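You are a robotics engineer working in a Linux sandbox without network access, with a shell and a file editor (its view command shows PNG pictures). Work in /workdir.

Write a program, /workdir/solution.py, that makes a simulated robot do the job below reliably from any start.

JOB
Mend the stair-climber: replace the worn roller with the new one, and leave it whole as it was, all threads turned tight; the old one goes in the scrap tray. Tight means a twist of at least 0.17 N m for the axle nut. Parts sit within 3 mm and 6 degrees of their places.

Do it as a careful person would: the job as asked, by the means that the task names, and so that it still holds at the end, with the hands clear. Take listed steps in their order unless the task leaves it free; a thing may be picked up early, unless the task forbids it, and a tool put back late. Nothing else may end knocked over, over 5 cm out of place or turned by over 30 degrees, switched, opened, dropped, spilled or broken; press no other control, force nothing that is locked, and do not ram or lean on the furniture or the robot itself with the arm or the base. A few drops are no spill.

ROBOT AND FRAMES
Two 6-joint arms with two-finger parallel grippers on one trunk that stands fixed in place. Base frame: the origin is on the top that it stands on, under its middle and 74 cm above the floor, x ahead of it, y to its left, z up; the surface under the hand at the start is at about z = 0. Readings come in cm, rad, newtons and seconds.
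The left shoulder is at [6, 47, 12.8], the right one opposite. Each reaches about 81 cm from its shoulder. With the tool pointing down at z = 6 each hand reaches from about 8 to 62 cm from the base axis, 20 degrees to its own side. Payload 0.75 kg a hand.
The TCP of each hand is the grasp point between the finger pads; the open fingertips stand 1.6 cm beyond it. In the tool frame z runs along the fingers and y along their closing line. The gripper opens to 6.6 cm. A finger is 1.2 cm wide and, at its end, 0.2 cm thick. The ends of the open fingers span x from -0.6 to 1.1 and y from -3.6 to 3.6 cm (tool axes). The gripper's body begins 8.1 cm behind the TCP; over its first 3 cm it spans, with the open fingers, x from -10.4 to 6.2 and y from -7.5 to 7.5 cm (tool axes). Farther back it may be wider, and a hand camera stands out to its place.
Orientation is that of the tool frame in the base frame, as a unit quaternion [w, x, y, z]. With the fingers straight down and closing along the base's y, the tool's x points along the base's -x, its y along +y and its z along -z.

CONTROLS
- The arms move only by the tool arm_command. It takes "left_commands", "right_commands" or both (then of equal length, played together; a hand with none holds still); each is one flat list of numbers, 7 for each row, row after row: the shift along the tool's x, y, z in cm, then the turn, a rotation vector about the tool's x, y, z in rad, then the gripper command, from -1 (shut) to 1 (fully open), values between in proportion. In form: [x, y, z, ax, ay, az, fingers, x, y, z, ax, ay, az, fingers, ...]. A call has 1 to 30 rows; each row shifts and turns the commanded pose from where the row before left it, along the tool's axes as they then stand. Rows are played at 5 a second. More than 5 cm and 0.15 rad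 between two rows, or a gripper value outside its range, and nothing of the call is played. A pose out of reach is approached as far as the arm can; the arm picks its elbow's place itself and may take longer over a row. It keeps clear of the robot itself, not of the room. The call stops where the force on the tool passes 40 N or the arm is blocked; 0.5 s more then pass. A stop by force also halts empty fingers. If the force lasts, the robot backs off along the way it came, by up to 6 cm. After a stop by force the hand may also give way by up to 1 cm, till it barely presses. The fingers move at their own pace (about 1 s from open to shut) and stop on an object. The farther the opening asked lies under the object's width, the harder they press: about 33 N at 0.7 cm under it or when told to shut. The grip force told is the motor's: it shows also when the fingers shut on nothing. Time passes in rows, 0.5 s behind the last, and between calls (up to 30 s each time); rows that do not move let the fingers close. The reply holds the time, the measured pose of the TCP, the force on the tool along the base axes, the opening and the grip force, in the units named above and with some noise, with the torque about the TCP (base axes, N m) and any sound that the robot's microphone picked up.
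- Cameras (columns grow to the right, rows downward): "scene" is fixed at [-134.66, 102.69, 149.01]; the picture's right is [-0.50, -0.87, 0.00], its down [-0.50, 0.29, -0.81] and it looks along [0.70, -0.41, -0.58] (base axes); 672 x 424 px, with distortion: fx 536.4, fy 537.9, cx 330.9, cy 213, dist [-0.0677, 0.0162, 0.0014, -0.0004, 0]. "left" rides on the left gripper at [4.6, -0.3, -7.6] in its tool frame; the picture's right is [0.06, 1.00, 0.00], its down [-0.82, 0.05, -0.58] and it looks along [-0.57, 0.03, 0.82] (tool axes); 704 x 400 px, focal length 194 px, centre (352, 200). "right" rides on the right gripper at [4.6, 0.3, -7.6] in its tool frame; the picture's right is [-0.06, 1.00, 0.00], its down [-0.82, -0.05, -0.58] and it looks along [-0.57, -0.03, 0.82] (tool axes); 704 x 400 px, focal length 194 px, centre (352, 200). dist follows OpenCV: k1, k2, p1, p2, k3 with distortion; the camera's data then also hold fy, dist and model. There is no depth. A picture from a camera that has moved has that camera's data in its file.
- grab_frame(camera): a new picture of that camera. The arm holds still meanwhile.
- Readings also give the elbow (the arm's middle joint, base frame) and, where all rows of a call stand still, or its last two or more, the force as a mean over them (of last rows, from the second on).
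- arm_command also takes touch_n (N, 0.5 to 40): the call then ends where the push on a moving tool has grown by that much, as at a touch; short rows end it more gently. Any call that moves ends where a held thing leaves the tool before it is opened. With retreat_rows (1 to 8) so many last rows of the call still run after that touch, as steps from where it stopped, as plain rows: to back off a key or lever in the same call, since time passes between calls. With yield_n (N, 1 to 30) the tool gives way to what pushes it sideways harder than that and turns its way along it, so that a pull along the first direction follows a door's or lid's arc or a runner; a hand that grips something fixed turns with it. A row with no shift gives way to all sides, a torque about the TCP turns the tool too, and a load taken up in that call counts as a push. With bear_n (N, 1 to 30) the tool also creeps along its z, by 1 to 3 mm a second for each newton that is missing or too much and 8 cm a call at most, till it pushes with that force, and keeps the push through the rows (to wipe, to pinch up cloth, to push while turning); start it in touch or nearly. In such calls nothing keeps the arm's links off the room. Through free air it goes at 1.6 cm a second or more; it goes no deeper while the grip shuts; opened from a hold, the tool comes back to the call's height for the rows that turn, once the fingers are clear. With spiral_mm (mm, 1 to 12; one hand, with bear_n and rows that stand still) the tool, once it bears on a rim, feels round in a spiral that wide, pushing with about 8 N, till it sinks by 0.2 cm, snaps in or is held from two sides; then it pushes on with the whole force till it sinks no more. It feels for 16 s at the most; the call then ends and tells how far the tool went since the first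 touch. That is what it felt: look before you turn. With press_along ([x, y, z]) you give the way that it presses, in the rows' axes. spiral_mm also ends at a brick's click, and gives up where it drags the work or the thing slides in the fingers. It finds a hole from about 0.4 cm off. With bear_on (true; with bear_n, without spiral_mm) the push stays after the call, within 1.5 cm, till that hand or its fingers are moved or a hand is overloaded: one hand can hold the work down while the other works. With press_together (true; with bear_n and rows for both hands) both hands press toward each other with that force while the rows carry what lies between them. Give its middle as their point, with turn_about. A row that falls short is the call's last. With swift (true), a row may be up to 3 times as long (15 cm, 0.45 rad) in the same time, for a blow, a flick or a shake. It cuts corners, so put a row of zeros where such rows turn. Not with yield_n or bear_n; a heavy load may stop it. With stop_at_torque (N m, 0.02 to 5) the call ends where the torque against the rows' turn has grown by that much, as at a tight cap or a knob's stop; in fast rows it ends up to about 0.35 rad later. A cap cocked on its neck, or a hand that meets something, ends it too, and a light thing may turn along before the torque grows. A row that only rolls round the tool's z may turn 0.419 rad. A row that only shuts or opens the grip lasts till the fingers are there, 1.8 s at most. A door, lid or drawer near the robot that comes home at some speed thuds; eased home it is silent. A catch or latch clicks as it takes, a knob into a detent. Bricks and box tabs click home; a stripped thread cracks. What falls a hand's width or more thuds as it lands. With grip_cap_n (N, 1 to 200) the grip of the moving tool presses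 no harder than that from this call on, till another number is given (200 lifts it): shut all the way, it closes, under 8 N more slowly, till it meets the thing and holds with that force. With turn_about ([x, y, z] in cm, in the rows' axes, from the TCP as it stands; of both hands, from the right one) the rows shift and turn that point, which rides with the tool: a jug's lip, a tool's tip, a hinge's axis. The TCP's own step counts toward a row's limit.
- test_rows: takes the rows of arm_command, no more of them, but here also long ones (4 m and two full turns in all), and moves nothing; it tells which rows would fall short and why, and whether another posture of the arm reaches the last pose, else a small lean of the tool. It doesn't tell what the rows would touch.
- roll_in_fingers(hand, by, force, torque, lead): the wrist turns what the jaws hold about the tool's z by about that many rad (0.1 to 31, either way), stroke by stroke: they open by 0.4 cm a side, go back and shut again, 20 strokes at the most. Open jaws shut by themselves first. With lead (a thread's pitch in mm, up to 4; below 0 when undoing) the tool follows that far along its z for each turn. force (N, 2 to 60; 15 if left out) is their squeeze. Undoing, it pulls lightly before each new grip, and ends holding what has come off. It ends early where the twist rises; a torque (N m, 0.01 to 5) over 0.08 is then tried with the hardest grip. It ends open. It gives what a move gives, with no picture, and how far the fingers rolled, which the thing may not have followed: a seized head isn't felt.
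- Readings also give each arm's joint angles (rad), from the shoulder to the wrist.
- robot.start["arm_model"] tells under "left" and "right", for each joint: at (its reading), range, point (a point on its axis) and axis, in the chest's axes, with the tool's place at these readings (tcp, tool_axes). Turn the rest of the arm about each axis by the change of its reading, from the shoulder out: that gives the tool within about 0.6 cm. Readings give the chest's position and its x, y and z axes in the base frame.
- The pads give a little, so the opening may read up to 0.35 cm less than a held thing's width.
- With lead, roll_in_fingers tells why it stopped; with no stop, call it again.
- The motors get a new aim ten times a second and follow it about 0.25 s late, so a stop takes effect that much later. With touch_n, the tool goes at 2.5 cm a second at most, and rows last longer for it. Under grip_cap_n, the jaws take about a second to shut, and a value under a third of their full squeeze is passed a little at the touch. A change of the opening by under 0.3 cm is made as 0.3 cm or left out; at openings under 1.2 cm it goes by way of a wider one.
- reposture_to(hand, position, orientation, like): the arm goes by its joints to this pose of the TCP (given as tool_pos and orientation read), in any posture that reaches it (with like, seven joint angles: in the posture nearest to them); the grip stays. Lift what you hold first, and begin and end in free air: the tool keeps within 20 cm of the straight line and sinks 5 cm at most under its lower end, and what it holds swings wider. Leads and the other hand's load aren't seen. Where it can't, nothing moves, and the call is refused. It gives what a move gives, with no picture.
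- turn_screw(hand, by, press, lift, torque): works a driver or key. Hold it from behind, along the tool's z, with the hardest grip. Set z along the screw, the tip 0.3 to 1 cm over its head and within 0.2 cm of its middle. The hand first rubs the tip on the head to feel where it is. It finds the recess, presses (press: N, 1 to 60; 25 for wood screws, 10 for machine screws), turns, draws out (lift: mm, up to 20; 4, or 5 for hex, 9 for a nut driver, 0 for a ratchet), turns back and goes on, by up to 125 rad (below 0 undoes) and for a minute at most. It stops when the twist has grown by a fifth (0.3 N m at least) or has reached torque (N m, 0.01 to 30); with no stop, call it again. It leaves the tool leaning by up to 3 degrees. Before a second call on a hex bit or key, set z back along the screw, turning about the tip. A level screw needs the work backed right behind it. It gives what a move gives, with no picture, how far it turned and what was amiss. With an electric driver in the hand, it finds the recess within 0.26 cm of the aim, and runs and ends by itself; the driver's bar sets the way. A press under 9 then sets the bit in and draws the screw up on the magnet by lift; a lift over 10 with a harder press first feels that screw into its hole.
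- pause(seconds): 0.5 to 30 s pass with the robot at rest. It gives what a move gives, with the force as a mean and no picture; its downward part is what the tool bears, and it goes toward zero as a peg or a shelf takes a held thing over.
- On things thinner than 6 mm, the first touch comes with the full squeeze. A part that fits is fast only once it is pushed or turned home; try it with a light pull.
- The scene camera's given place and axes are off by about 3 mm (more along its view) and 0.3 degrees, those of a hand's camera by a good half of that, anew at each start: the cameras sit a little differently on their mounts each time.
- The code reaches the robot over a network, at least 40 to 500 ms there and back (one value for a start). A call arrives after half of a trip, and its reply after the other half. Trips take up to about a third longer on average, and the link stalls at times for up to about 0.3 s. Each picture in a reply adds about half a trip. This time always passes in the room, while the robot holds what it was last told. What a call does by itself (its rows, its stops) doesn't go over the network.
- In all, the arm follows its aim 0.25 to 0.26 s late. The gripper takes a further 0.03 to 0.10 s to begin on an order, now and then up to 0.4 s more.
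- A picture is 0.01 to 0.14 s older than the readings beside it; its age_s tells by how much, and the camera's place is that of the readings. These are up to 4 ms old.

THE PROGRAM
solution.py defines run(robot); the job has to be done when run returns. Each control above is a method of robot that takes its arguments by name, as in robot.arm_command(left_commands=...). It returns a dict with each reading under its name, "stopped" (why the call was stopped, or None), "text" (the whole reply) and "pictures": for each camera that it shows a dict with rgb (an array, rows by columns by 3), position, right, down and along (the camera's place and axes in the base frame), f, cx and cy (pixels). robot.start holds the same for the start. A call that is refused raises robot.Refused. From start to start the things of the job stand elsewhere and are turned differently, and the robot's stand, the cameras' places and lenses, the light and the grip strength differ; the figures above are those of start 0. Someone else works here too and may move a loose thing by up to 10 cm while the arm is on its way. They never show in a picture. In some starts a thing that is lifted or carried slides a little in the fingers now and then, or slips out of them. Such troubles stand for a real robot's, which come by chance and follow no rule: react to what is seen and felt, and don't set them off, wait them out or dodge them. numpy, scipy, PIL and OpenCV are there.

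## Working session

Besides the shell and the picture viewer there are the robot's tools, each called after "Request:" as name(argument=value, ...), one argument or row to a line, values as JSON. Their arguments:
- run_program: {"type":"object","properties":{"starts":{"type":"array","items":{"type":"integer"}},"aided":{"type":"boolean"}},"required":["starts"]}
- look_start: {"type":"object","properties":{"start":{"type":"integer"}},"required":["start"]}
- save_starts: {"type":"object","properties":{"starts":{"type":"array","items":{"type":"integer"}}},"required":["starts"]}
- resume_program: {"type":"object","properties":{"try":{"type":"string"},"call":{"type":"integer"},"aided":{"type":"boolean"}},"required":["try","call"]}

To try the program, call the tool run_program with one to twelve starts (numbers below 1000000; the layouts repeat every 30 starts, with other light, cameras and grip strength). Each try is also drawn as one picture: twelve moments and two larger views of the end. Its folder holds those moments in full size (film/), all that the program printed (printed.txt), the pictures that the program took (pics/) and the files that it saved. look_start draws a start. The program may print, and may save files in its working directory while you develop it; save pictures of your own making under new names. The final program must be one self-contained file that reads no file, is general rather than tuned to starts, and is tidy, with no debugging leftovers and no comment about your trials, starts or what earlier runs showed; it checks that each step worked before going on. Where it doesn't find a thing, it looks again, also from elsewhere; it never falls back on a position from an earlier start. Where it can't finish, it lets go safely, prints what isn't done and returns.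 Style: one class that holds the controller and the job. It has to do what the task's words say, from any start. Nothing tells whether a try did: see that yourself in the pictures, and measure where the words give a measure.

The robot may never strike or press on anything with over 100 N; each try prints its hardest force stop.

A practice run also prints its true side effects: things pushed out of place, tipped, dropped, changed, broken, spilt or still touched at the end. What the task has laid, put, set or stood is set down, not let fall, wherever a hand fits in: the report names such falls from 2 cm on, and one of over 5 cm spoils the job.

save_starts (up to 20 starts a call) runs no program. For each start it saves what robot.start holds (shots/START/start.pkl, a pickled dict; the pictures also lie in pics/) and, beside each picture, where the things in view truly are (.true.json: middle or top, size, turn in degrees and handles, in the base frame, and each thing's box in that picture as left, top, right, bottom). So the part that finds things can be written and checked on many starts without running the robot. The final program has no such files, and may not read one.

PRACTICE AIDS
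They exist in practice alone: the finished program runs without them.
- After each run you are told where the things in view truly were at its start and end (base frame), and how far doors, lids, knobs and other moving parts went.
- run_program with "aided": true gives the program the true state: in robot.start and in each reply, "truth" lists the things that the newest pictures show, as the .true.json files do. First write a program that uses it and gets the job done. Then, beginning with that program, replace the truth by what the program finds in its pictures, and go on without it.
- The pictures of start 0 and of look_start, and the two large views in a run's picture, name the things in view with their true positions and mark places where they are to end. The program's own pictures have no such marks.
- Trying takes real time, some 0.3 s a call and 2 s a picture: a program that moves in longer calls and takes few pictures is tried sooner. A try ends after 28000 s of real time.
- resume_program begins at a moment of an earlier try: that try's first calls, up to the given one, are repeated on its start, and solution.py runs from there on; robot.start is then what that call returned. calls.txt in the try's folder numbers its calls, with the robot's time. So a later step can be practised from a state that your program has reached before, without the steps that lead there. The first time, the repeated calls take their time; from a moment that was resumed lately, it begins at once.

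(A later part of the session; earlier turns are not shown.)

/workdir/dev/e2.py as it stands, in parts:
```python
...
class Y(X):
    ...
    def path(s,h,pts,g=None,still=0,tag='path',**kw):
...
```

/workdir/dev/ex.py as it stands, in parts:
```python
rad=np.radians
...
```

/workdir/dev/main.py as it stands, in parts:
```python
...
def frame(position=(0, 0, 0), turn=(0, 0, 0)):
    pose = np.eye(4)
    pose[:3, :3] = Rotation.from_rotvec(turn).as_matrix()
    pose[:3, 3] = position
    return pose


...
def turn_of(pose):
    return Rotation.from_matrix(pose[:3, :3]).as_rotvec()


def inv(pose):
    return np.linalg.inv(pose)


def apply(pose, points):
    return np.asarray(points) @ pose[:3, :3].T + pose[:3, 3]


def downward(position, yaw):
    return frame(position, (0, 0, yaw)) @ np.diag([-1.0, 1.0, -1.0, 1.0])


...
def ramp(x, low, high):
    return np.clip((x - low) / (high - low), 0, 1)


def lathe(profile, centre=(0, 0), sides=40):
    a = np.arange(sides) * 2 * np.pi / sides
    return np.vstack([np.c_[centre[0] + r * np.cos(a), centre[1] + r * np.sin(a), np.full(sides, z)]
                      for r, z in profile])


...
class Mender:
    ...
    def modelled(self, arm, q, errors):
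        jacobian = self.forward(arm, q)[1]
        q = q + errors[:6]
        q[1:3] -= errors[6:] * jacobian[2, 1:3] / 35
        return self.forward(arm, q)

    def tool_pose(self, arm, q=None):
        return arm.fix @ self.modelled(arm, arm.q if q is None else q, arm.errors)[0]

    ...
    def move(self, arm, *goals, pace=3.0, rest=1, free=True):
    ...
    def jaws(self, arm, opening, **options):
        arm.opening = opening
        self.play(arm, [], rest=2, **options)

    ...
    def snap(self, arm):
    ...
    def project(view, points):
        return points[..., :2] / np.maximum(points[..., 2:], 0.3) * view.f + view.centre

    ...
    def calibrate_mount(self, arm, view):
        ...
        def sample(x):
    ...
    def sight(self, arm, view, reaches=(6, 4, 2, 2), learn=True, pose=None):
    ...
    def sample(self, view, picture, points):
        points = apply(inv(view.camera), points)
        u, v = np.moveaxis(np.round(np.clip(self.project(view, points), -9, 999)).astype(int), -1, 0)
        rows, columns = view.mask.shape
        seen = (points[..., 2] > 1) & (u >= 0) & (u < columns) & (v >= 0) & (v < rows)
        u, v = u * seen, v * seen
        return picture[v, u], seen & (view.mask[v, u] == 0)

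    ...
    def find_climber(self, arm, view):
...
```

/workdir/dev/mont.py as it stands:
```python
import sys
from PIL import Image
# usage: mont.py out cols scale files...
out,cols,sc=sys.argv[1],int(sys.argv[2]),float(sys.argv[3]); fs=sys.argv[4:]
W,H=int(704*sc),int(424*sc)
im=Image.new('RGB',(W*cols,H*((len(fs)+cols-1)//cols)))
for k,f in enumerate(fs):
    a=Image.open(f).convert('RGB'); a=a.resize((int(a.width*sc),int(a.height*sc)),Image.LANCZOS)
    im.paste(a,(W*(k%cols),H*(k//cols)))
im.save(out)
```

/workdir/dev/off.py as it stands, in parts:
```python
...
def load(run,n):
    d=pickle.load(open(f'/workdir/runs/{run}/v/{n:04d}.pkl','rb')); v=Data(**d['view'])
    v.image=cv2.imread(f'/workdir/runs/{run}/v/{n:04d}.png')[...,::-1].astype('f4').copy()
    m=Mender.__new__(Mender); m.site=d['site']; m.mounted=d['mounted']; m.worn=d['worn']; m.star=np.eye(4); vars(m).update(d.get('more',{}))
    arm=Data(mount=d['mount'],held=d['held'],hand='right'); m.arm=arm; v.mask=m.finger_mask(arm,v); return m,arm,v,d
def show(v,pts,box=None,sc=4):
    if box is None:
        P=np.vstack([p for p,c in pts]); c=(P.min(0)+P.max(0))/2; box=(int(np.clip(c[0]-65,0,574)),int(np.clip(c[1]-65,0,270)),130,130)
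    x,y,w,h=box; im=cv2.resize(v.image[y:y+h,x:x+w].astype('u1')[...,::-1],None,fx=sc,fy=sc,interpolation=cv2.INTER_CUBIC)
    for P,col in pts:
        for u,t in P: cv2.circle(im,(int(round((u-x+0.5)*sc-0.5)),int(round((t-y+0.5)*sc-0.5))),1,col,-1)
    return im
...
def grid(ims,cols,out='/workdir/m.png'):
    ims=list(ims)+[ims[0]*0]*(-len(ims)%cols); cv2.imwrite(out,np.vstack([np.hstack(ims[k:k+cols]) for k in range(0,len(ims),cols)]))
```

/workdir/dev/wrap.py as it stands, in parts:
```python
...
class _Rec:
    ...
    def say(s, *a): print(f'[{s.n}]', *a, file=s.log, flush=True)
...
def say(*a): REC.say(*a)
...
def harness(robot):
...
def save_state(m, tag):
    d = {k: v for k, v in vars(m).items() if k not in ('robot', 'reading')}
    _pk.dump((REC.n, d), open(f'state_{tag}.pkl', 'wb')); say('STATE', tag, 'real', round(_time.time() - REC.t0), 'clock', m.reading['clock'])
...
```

View /workdir/m.png

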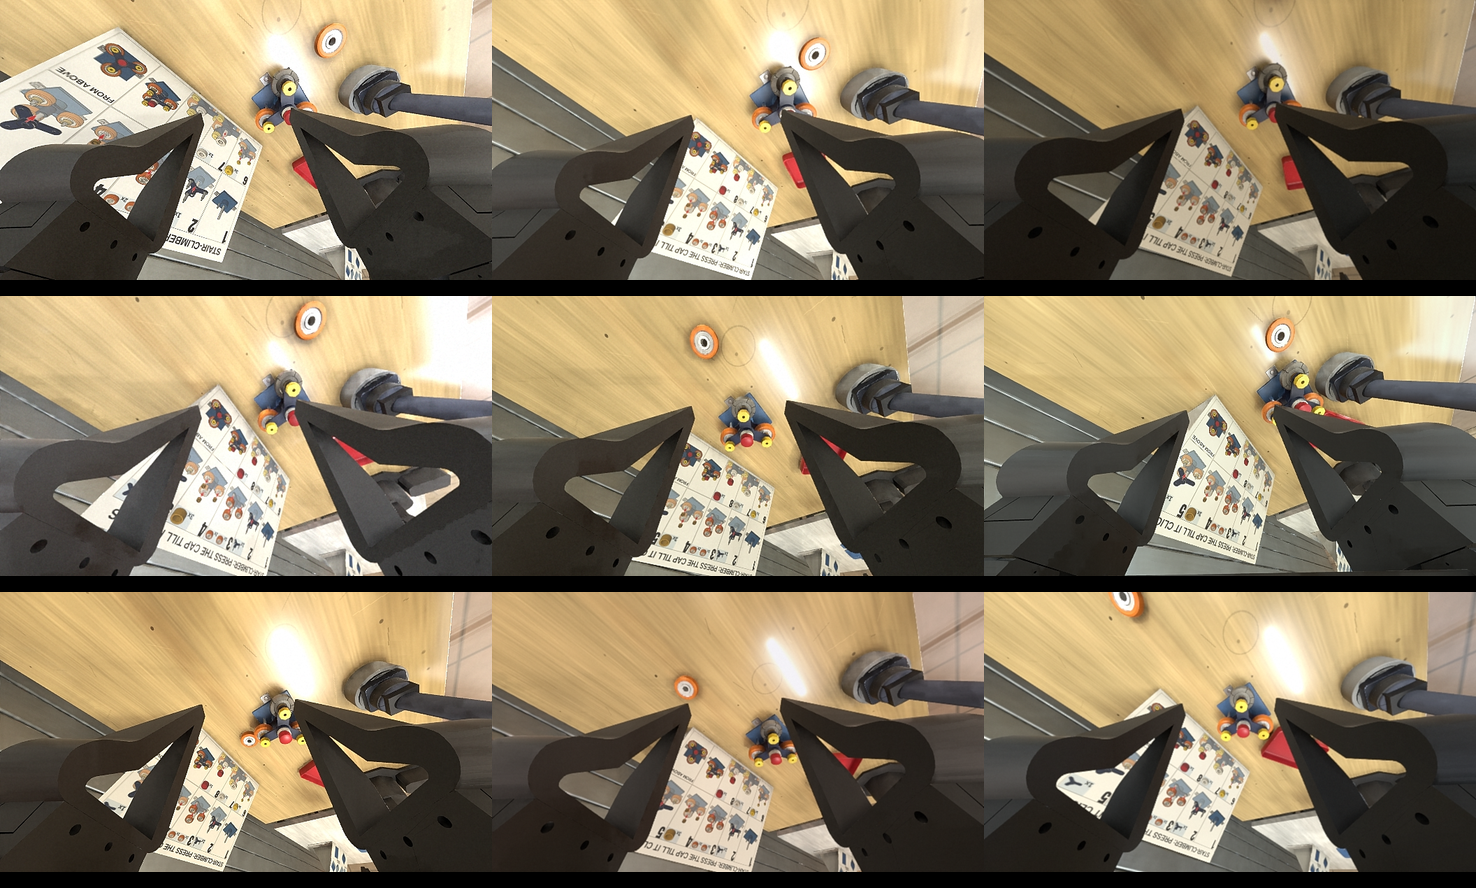

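```bash
cd /workdir && cat > dev/t5.py <<'E'
import sys; sys.path.insert(0,'/workdir/dev')
from off import *
L=pickle.load(open('/workdir/dev/layouts.pkl','rb'))
GRID=np.stack([*np.meshgrid(np.arange(-6,46,0.5),np.arange(-50,40,0.5),indexing='ij'),np.zeros((104,180))],-1)
ims=[]
for s in (1,2,3,5,8,9,11):
    run=f'016_start{s}'; n,st=pickle.load(open(f'/workdir/runs/{run}/state_cal.pkl','rb')); R=st['arms']['right']
    cnt=0; tot=0; best=np.zeros((104,180,3)); 
    for n in range(4,19,2):
        m,arm,v,d=load(run,n); v.camera=m.modelled(R,v.q,R.errors)[0]@R.mount
        rgb,seen=m.sample(v,cv2.blur(v.image,(3,3)),GRID)
        rays=GRID-v.camera[:3,3]; seen&=np.hypot(rays[...,0],rays[...,1])<1.5*v.camera[2,3]
        r,g,b=np.moveaxis(rgb,-1,0); top=rgb.max(-1)+8
        wood=ramp((r-b)/top,0.14,0.2)*ramp((r-b)/top,0.62,0.55)*ramp((r-g)/top,0.28,0.22)*ramp(top,70,90)
        cnt=cnt+((wood>0.5)&seen); tot=tot+seen
        if n in (14,16,18): best=np.where((seen&(best.sum(-1)==0))[...,None],rgb,best)
        if n==16: print(s,np.median(rgb[seen&(wood>0.5)],axis=0))
    a=np.where((cnt>0)[...,None],np.minimum(cnt,3)[...,None]*np.array([0,60,0])+(0,70,0),np.where((tot>0)[...,None],np.array([255,0,0]),0))
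    ims.append(cv2.resize(np.hstack([best,a])[::-1,::-1,::-1].astype('u1'),None,fx=2,fy=2,interpolation=cv2.INTER_NEAREST))
grid(ims,2)
E
python3 dev/t5.py
```

```text
1 [218.56 186.89 126.11]
2 [209.56 181.78 130.  ]
3 [200.78 174.44 117.33]
5 [250.   207.   142.33]
8 [220.67 189.78 136.28]
9 [221.89 185.56 121.78]
11 [216.   187.44 131.89]
```

View /workdir/m.png

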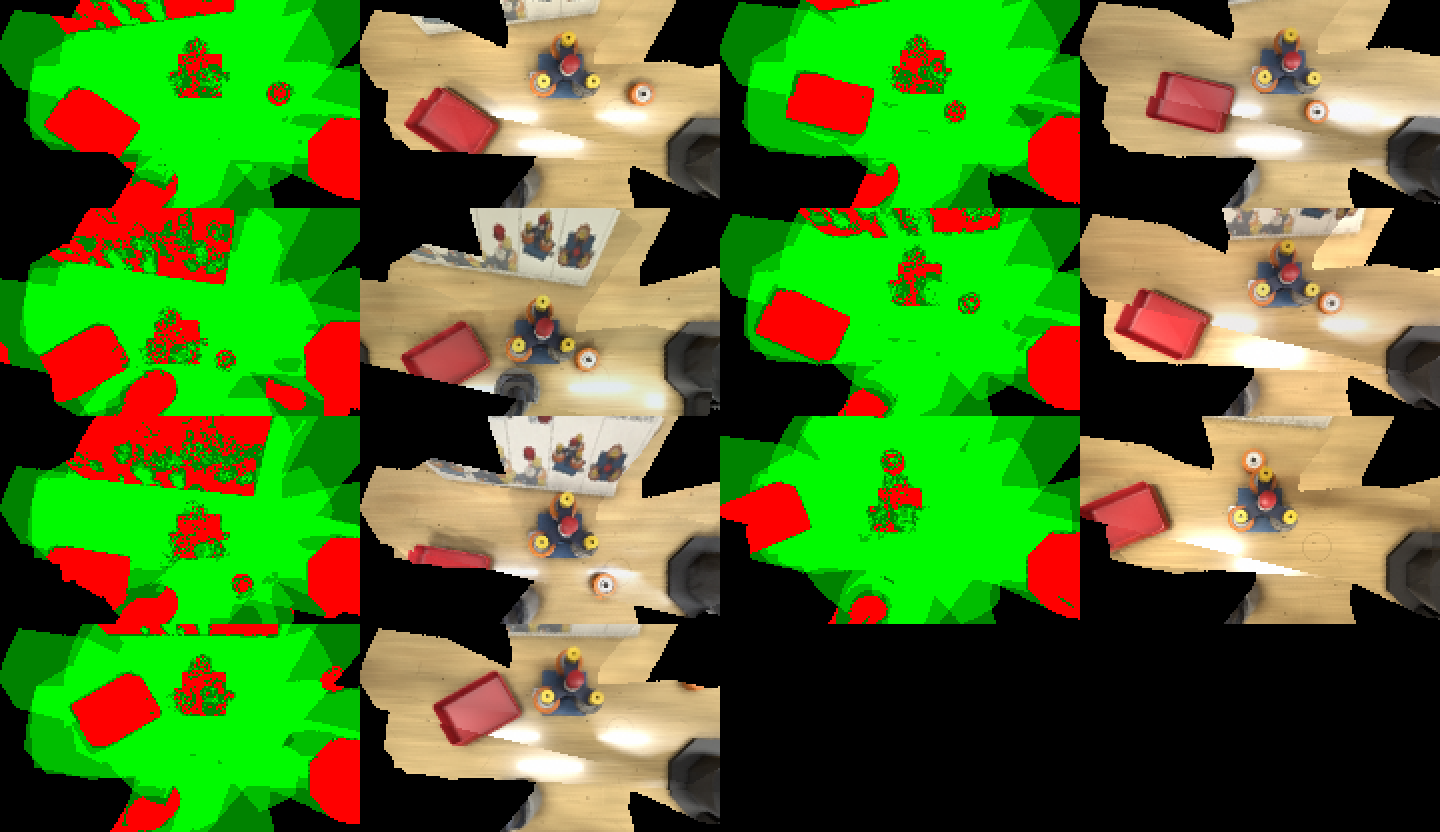

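```bash
cd /workdir && python3 - <<'E'
import pickle,numpy as np,cv2
L=pickle.load(open('dev/layouts.pkl','rb'))
for s in range(30):
    d=pickle.load(open(f'shots/{s}/start.pkl','rb')); l=L[s]
    print(s,'hub',l['hub cap']['centre'][:2] if 'hub cap' in l else None,'rol',l['roller']['centre'][:2],l['roller']['tilt'],'tray',l['scrap tray']['centre'][:2] if 'scrap tray' in l else l['scrap']['top'][:2],l['scrap']['yaw'],'scene',np.round(d['pictures']['scene']['position']),[k for k in d if 'head' in k], d['arm_model']['right']['point'][1])
E
python3 dev/mont.py m.png 2 1.0 runs/016_start3/v/0008.png runs/016_start3/v/0018.png runs/016_start3/film/$(ls runs/016_start3/film | sed -n 5p) runs/016_start8/v/0018.png
```

```text
0 hub [16.5, -10.0] rol [2.6, -14.3] 0 tray [19.5, 19.9] -85.0 scene [-135.  103.  149.] [] [6.0, -47.0, 0.0]
1 hub [26.5, -10.0] rol [22.1, -29.3] 0 tray [14.1, 14.9] -124.0 scene [-87. 144. 155.] [] [6.0, -47.0, 0.0]
2 hub [26.5, -10.0] rol [17.0, -18.3] 0 tray [18.1, 10.9] -102.0 scene [-9. -2. 65.] ['head pan, tilt'] [6.0, -47.0, 0.0]
3 hub [11.5, -5.0] rol [6.8, -16.9] 0 tray [7.0, 16.4] -61.0 scene [-11.   3.  65.] ['head pan, tilt'] [6.0, -47.0, 0.0]
4 hub [16.5, -10.0] rol [6.7, -14.6] 0 tray [20.2, 16.3] -97.0 scene [-53.  24.  78.] [] [6.0, -47.0, 0.0]
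5 hub [26.5, -10.0] rol [21.8, -22.1] 0 tray [16.5, 16.9] -115.0 scene [-71.  56.  95.] [] [6.0, -47.0, 0.0]
6 hub [16.5, -10.0] rol [5.7, -26.7] 0 tray [19.3, 21.3] -108.0 scene [-33.  45. 107.] [] [6.0, -47.0, 0.0]
7 hub [16.5, -10.0] rol [3.1, -23.5] 0 tray [20.4, 16.3] -76.0 scene [-54.  75.  91.] [] [6.0, -47.0, 0.0]
8 hub [16.5, -10.0] rol [4.7, -20.6] 0 tray [6.9, 16.1] -99.0 scene [-10.  -1.  64.] ['head pan, tilt'] [6.0, -47.0, 0.0]
9 hub [21.5, -5.0] rol [33.0, -3.3] 0 tray [19.1, 26.8] -67.0 scene [-10.   1.  65.] ['head pan, tilt'] [6.0, -47.0, 0.0]
10 hub [26.5, 0.0] rol [33.2, -26.2] 0 tray [17.9, 27.8] -125.0 scene [-10.   0.  65.] ['head pan, tilt'] [6.0, -47.0, 0.0]
11 hub [26.5, -10.0] rol [30.7, -41.8] 0 tray [21.6, 10.2] -59.0 scene [-10.  -1.  65.] ['head pan, tilt'] [6.0, -47.0, 0.0]
12 hub [16.5, -10.0] rol [23.5, -24.9] 0 tray [14.1, 16.8] -59.0 scene [-22.  53. 108.] [] [6.0, -47.0, 0.0]
13 hub [26.5, -10.0] rol [26.4, -27.4] 0 tray [13.6, 15.5] -123.0 scene [-10.  -0.  64.] ['head pan, tilt'] [6.0, -47.0, 0.0]Traceback (most recent call last):
  File "<stdin>", line 5, in <module>
KeyError: 'scrap'
```

View /workdir/m.png

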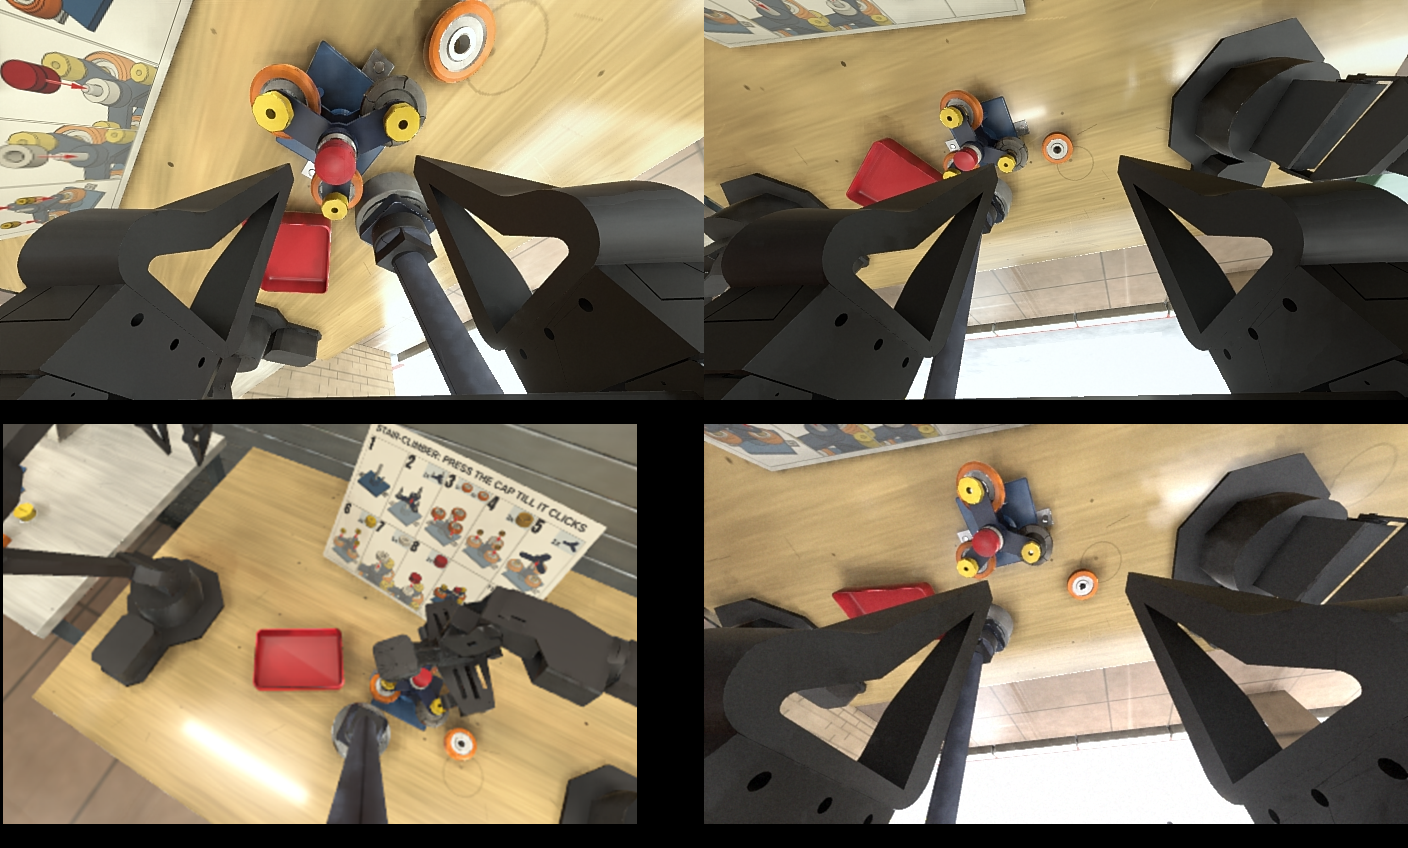

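```bash
cd /workdir && cat > dev/t6.py <<'E'
import sys; sys.path.insert(0,'/workdir/dev')
from off import *
L=pickle.load(open('/workdir/dev/layouts.pkl','rb'))
ims=[]
for s,n in ((3,8),(3,4),(8,8),(9,4)):
    run=f'016_start{s}'; _,st=pickle.load(open(f'/workdir/runs/{run}/state_cal.pkl','rb')); R=st['arms']['right']
    m,arm,v,d=load(run,n); v.camera=m.modelled(R,v.q,R.errors)[0]@R.mount
    off=st['site'][:3,3]-(*L[s]['hub cap']['centre'][:2],0)
    pts=[(m.project(v,apply(inv(v.camera),lathe(p)+off)),c) for p,c in (([(4.5,0)],(0,255,0)),([(4.5,3)],(0,255,255)),([(2.5,8)],(255,255,0)),([(1.4,z) for z in (12,16,20)],(0,0,255)))]
    ims.append(show(v,pts,box=(340,40,360,340),sc=2))
grid(ims,2)
E
python3 dev/t6.py
```

```text
(no output)
```

View /workdir/m.png

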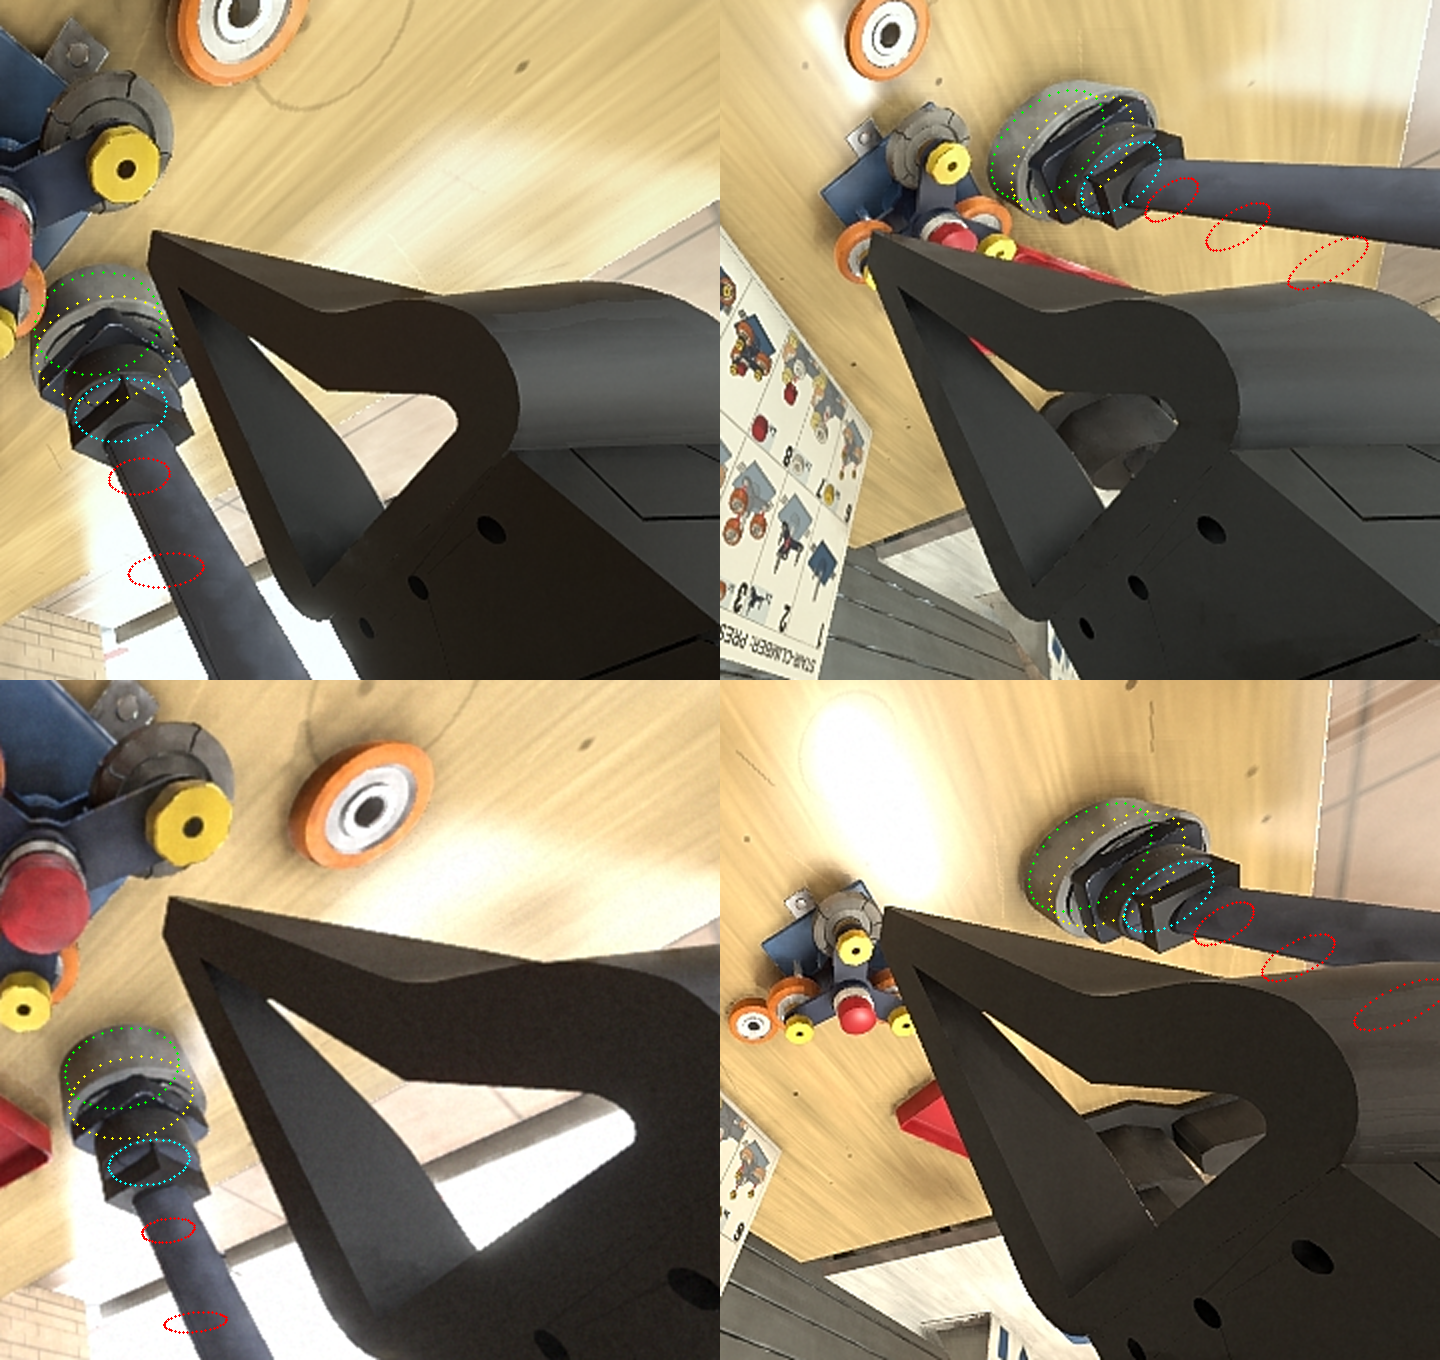

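```bash
cd /workdir
cat > dev/e9.py <<'E'
def run(robot):
    robot=harness(robot); m=Mender(robot); R=m.arms['right']; L=m.arms['left']
    T={t['name']:t for t in robot.start['truth']}; H=np.array(T['inner star plate']['centre'])-(1.3,0,0); H[2]=0
    m.move(L,downward((24,47,26),0))
    m.move(R,downward((20,-9,26),rad(60)),rest=2)
    v=m.snap(R); say(m.calibrate_mount(R,v),R.mount[:3,3]-R.given_mount[:3,3]); v=m.snap(R)
    ok=m.find_climber(R,v); say('FOUND',ok,[(g[0],round(float(g[4]),1),round(float(g[5]),2),round(np.degrees(turn_of(g[1])[2]))) for g in m.last_guesses[:4]])
    if ok: say('site',m.site[:2,3]-H[:2],np.degrees(turn_of(m.site)[2]),m.worn)
    if not ok or np.linalg.norm(m.site[:2,3]-H[:2])>3.5: return
    H=m.site[:3,3].copy()
    for k,(p,y) in enumerate([(H+(0,0,19),74),(H+(0,0,15),130),(H+(0,-6,15),74),(H+(0,0,15),20),(((H[0]+14)/2,2,20),-10),((19,-22,26),0),((15,-18,26),170)]):
        R.fix=np.eye(4); m.move(R,downward(p,rad(y)),rest=2); v=m.snap(R)
        if k==0: R.sightings=[]; say('again',m.find_climber(R,v)); H=m.site[:3,3].copy()
        else: say(m.sight(R,v,(10,7,4,2,2)),round(m.last_fit.share,2),m.last_fit.count,np.degrees(R.errors),R.fix[:3,3],m.site[:2,3])
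    R.fix=np.eye(4); save_state(m,'cal')
    if abs(H[0]-16.5)<3 and abs(T['roller']['centre'][1]+14.3)<0.1:
        m.move(L,frame((13,25,32),(-rad(75),0,0))@downward((0,0,0),rad(-90)),rest=2); v=m.snap(L); m.calibrate_mount(L,v)
        for y,w in ((180,6.6),(90,6.6),(90,3.4),(135,3.4)):
            m.move(R,downward((13,-3,22),rad(y)),rest=2); m.jaws(R,w); m.snap(L); _pk.dump(m.tool_pose(R),open(f'v/{REC.n:04d}_tool.pk','wb'))
E
cat dev/main.py dev/wrap.py dev/ex.py dev/e9.py > solution.py
```

```text
(no output)
```

Request:
run_program(
  starts=[0,10,16,28],
  aided=true,
)

```text
start 0: the program ran to its end; ended at 51 s after 32 calls; force stops 0; side effects: none; picture: runs/017_start0/film.png
truly, at the start (base frame, cm): inner star plate middle [17.8, -10.0, 5.4], turned -90.0 degrees; trolley roller middle [21.7, -10.0, 4.7], turned -90.0 degrees; trolley roller middle [13.9, -5.5, 4.7], turned -90.0 degrees; roller middle [2.6, -14.3, 1.0], turned -66.0 degrees; outer star plate middle [17.8, -10.0, 7.5], turned -90.0 degrees; axle nut middle [21.7, -10.0, 8.0], turned -90.0 degrees; axle nut middle [13.9, -5.5, 8.0], turned -90.0 degrees; hub cap middle [16.5, -10.0, 10.2], turned -90.0 degrees; worn roller middle [13.9, -14.5, 4.7], turned -90.0 degrees; scrap top [19.5, 19.9, 0.4], turned -85.0 degrees; climber leaflet middle [40.4, -21.1, 13.3], turned -85.0 degrees; scrap tray middle [19.5, 19.9, 1.5], turned -85.0 degrees
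truly, at the end (base frame, cm): inner star plate middle [17.8, -10.0, 5.4], turned -90.0 degrees; trolley roller middle [21.7, -10.0, 4.7], turned -90.0 degrees; trolley roller middle [13.9, -5.5, 4.7], turned -90.0 degrees; roller middle [2.6, -14.3, 1.0], turned -66.0 degrees; outer star plate middle [17.8, -10.0, 7.5], turned -90.0 degrees; hub collar middle [16.5, -10.0, 8.7], turned -90.0 degrees; axle nut middle [21.7, -10.0, 8.0], turned -90.0 degrees; axle nut middle [13.9, -5.5, 8.0], turned -90.0 degrees; axle nut middle [13.9, -14.5, 8.0], turned -90.0 degrees; hub cap middle [16.5, -10.0, 10.2], turned -90.0 degrees; worn roller middle [13.9, -14.5, 4.7], turned -90.0 degrees; scrap top [19.5, 19.9, 0.4], turned -85.0 degrees; scrap tray middle [19.5, 19.9, 1.5], turned -85.0 degrees; climber leaflet middle [40.4, -21.1, 13.3], turned -85.0 degrees

start 10: the program ran to its end; ended at 32 s after 18 calls; force stops 0; side effects: none; picture: runs/017_start10/film.png
truly, at the start (base frame, cm): inner star plate middle [27.8, 0.0, 5.4], turned -90.0 degrees; trolley roller middle [31.7, 0.0, 4.7], turned -90.0 degrees; trolley roller middle [23.9, 4.5, 4.7], turned -90.0 degrees; roller middle [33.2, -26.2, 1.0], turned -150.0 degrees; outer star plate middle [27.8, 0.0, 7.5], turned -90.0 degrees; hub collar middle [26.5, 0.0, 8.7], turned -90.0 degrees; axle nut middle [31.7, 0.0, 8.0], turned -90.0 degrees; axle nut middle [23.9, 4.5, 8.0], turned -90.0 degrees; axle nut middle [23.9, -4.5, 8.0], turned -90.0 degrees; hub cap middle [26.5, 0.0, 10.2], turned -90.0 degrees; worn roller middle [23.9, -4.5, 4.7], turned -90.0 degrees; scrap top [17.9, 27.8, 0.4], turned -125.0 degrees; climber leaflet middle [51.2, 3.2, 13.3], turned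 -89.0 degrees; scrap tray middle [17.9, 27.8, 1.5], turned -125.0 degrees
truly, at the end (base frame, cm): inner star plate middle [27.8, 0.0, 5.4], turned -90.0 degrees; trolley roller middle [31.7, 0.0, 4.7], turned -90.0 degrees; trolley roller middle [23.9, 4.5, 4.7], turned -90.0 degrees; roller middle [33.2, -26.2, 1.0], turned -150.0 degrees; brass spacer middle [23.9, -4.5, 6.2], turned -90.0 degrees; outer star plate middle [27.8, 0.0, 7.5], turned -90.0 degrees; hub collar middle [26.5, 0.0, 8.7], turned -90.0 degrees; axle nut middle [31.7, 0.0, 8.0], turned -90.0 degrees; axle nut middle [23.9, 4.5, 8.0], turned -90.0 degrees; axle nut middle [23.9, -4.5, 8.0], turned -90.0 degrees; hub cap middle [26.5, 0.0, 10.2], turned -90.0 degrees; worn roller middle [23.9, -4.5, 4.7], turned -90.0 degrees; scrap top [17.9, 27.8, 0.4], turned -125.0 degrees; scrap tray middle [17.9, 27.8, 1.5], turned -125.0 degrees

start 16: the program ran to its end; ended at 36 s after 18 calls; force stops 0; side effects: none; picture: runs/017_start16/film.png
truly, at the start (base frame, cm): inner star plate middle [17.8, -10.0, 5.4], turned -90.0 degrees; trolley roller middle [21.7, -10.0, 4.7], turned -90.0 degrees; brass spacer middle [21.7, -10.0, 6.2], turned -90.0 degrees; trolley roller middle [13.9, -5.5, 4.7], turned -90.0 degrees; roller middle [23.5, -31.5, 1.0], turned -82.0 degrees; outer star plate middle [17.8, -10.0, 7.5], turned -90.0 degrees; hub collar middle [16.5, -10.0, 8.7], turned -90.0 degrees; axle nut middle [21.7, -10.0, 8.0], turned -90.0 degrees; axle nut middle [13.9, -5.5, 8.0], turned -90.0 degrees; axle nut middle [13.9, -14.5, 8.0], turned -90.0 degrees; hub cap middle [16.5, -10.0, 10.2], turned -90.0 degrees; worn roller middle [13.9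, -14.5, 4.7], turned -90.0 degrees; scrap top [15.0, 20.7, 0.4], turned -78.0 degrees; climber leaflet middle [42.0, 2.1, 13.3], turned -89.0 degrees; scrap tray middle [15.0, 20.7, 1.5], turned -78.0 degrees
truly, at the end (base frame, cm): inner star plate middle [17.8, -10.0, 5.4], turned -90.0 degrees; trolley roller middle [21.7, -10.0, 4.7], turned -90.0 degrees; brass spacer middle [21.7, -10.0, 6.2], turned -90.0 degrees; trolley roller middle [13.9, -5.5, 4.7], turned -90.0 degrees; roller middle [23.5, -31.5, 1.0], turned -82.0 degrees; outer star plate middle [17.8, -10.0, 7.5], turned -90.0 degrees; hub collar middle [16.5, -10.0, 8.7], turned -90.0 degrees; axle nut middle [21.7, -10.0, 8.0], turned -90.0 degrees; axle nut middle [13.9, -5.5, 8.0], turned -90.0 degrees; axle nut middle [13.9, -14.5, 8.0], turned -90.0 degrees; hub cap middle [16.5, -10.0, 10.2], turned -90.0 degrees; worn roller middle [13.9, -14.5, 4.7], turned -90.0 degrees; scrap top [15.0, 20.7, 0.4], turned -78.0 degrees; scrap tray middle [15.0, 20.7, 1.5], turned -78.0 degrees; climber leaflet middle [42.0, 2.1, 13.3], turned -89.0 degrees

start 28: the program ran to its end; ended at 27 s after 18 calls; force stops 0; side effects: none; picture: runs/017_start28/film.png
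truly, at the start (base frame, cm): inner star plate middle [17.8, -10.0, 5.4], turned -90.0 degrees; trolley roller middle [21.7, -10.0, 4.7], turned -90.0 degrees; brass spacer middle [21.7, -10.0, 6.2], turned -90.0 degrees; trolley roller middle [13.9, -5.5, 4.7], turned -90.0 degrees; roller middle [30.5, -10.8, 1.0], turned 32.0 degrees; outer star plate middle [17.8, -10.0, 7.5], turned -90.0 degrees; axle nut middle [21.7, -10.0, 8.0], turned -90.0 degrees; axle nut middle [13.9, -5.5, 8.0], turned -90.0 degrees; axle nut middle [13.9, -14.5, 8.0], turned -90.0 degrees; hub cap middle [16.5, -10.0, 10.2], turned -90.0 degrees; worn roller middle [13.9, -14.5, 4.7], turned -90.0 degrees; scrap top [24.6, 13.8, 0.4], turned -76.0 degrees
truly, at the end (base frame, cm): inner star plate middle [17.8, -10.0, 5.4], turned -90.0 degrees; trolley roller middle [21.7, -10.0, 4.7], turned -90.0 degrees; trolley roller middle [13.9, -5.5, 4.7], turned -90.0 degrees; roller middle [30.5, -10.8, 1.0], turned 32.0 degrees; outer star plate middle [17.8, -10.0, 7.5], turned -90.0 degrees; hub collar middle [16.5, -10.0, 8.7], turned -90.0 degrees; axle nut middle [21.7, -10.0, 8.0], turned -90.0 degrees; axle nut middle [13.9, -5.5, 8.0], turned -90.0 degrees; axle nut middle [13.9, -14.5, 8.0], turned -90.0 degrees; hub cap middle [16.5, -10.0, 10.2], turned -90.0 degrees; worn roller middle [13.9, -14.5, 4.7], turned -90.0 degrees; scrap top [24.6, 13.8, 0.4], turned -76.0 degrees; climber leaflet middle [48.2, 0.2, 13.3], turned -93.0 degrees; scrap tray middle [24.6, 13.8, 1.5], turned -76.0 degrees
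```

```bash
cd /workdir && for s in 0 10 16 28; do cut -c1-150 runs/017_start$s/log.txt | sed -n '2,4p;9,12p'; done; ls runs/017_start0/v | tail -14 | tr '\n' ' '
```

```text
[4] FOUND True [(296, 3.5, 0.83, 0), (298, 3.2, 0.83, 6), (255, 3.1, 0.7, -120), (246, 3.1, 0.69, 120)]
[4] site [0.22 0.01] 3.3833071873749807 2
[6] again True
[16] True 0.9 332 [ 0.05 -0.5   0.21  0.07 -1.7   2.05  0.35  0.23] [ 0.05 -0.01  0.01] [ 16.9  -10.09]
[18] True 0.9 314 [ 0.02 -0.65  0.23  0.09 -1.71  2.12  0.41  0.33] [-0.04 -0.01  0.04] [ 16.9  -10.13]
[18] STATE cal real 23 clock 30.2
[4] FOUND True [(228, 4.1, 0.87, 6), (185, 3.9, 0.72, -114), (186, 3.9, 0.74, 126), (229, 3.7, 0.87, 0)]
[4] site [ 0.04 -0.07] 3.3481191934926016 2
[6] again True
[16] True 0.94 203 [ 0.15 -0.41  1.04 -1.97 -0.79  4.3   0.09  0.17] [-0.09  0.02  0.04] [26.86 -0.58]
[18] True 0.86 267 [ 0.04 -0.57  1.04 -1.97 -0.88  4.02  0.2   0.18] [-0.08  0.18  0.06] [26.98 -0.59]
[18] STATE cal real 23 clock 31.7
[4] FOUND True [(310, 4.2, 0.88, -6), (310, 4.1, 0.88, 0), (253, 3.7, 0.7, -126), (252, 3.7, 0.7, 114)]
[4] site [0.62 0.41] -3.767366057836283 2
[6] again True
[16] True 0.9 335 [-0.05 -1.25  0.54  1.1  -1.75 -2.69  0.45  0.29] [-0.04 -0.11  0.02] [ 16.65 -10.05]
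[18] True 0.87 305 [-0.01 -1.51  0.73  1.17 -1.81 -2.55  0.58  0.25] [-0.08  0.18  0.21] [ 16.58 -10.09]
[18] STATE cal real 25 clock 35.0
[4] FOUND True [(242, 1.7, 0.65, 0), (0, 1.5, 0.65, 6), (0, 1.3, 0.5, -120), (0, 1.2, 0.5, 120)]
[4] site [-0.2  -0.14] 0.33929093494435403 2
[6] again True
[16] True 0.65 248 [ 0.03 -0.32  0.04 -0.36  0.91  0.64  0.33  0.14] [-0.02 -0.13 -0.01] [ 16.26 -10.19]
[18] True 0.88 301 [ 0.02 -0.67  0.25 -0.3   0.81  0.74  0.49  0.18] [-0.11  0.1   0.15] [ 16.22 -10.25]
[18] STATE cal real 21 clock 27.2
0020.pkl 0020.png 0023.pkl 0023.png 0023_tool.pk 0026.pkl 0026.png 0026_tool.pk 0029.pkl 0029.png 0029_tool.pk 0032.pkl 0032.png 0032_tool.pk 
```

```bash
cd /workdir && cat > dev/t7.py <<'E'
import sys; sys.path.insert(0,'/workdir/dev')
from off import *
def hand(opening):
    fingers=[(x,side*(opening/2+y),z) for side in (-1,1) for x,y,z in ((0.2,0.2,1.6),(0.2,0.9,-0.3),(1.5,1.6,-2.6),(-1,1.6,-2.6),(2,4.2,-4),(-2,4.2,-4),(2,4.2,-7),(-2,4.2,-7))]
    body=[(x,y,-8.1) for x in (-3,0,3) for y in (-7.5,-4,4,7.5)]+[(x,y,-8.1) for x in (-10.4,-8,-5.5) for y in (-2.5,0,2.5)]+[(x,y,-7.2) for x in (4,6.2) for y in (-2.2,0,2.2)]
    return np.array(fingers+body)
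ims=[]
for n,w in ((23,6.6),(26,6.6),(29,3.4),(32,3.4)):
    m,arm,v,d=load('017_start0',n); T=pickle.load(open(f'/workdir/runs/017_start0/v/{n:04d}_tool.pk','rb'))
    v.image=255*(v.image/255)**0.5
    ims.append(show(v,[(m.project(v,apply(inv(v.camera)@T,hand(w))),(0,0,255))],box=(220,0,260,200),sc=3))
grid(ims,2)
E
python3 dev/t7.py; python3 dev/mont.py m2.png 2 1.0 runs/017_start28/v/0004.png runs/017_start28/v/0016.png runs/017_start16/v/0016.png runs/017_start16/v/0014.png
```

```text
(no output)
```

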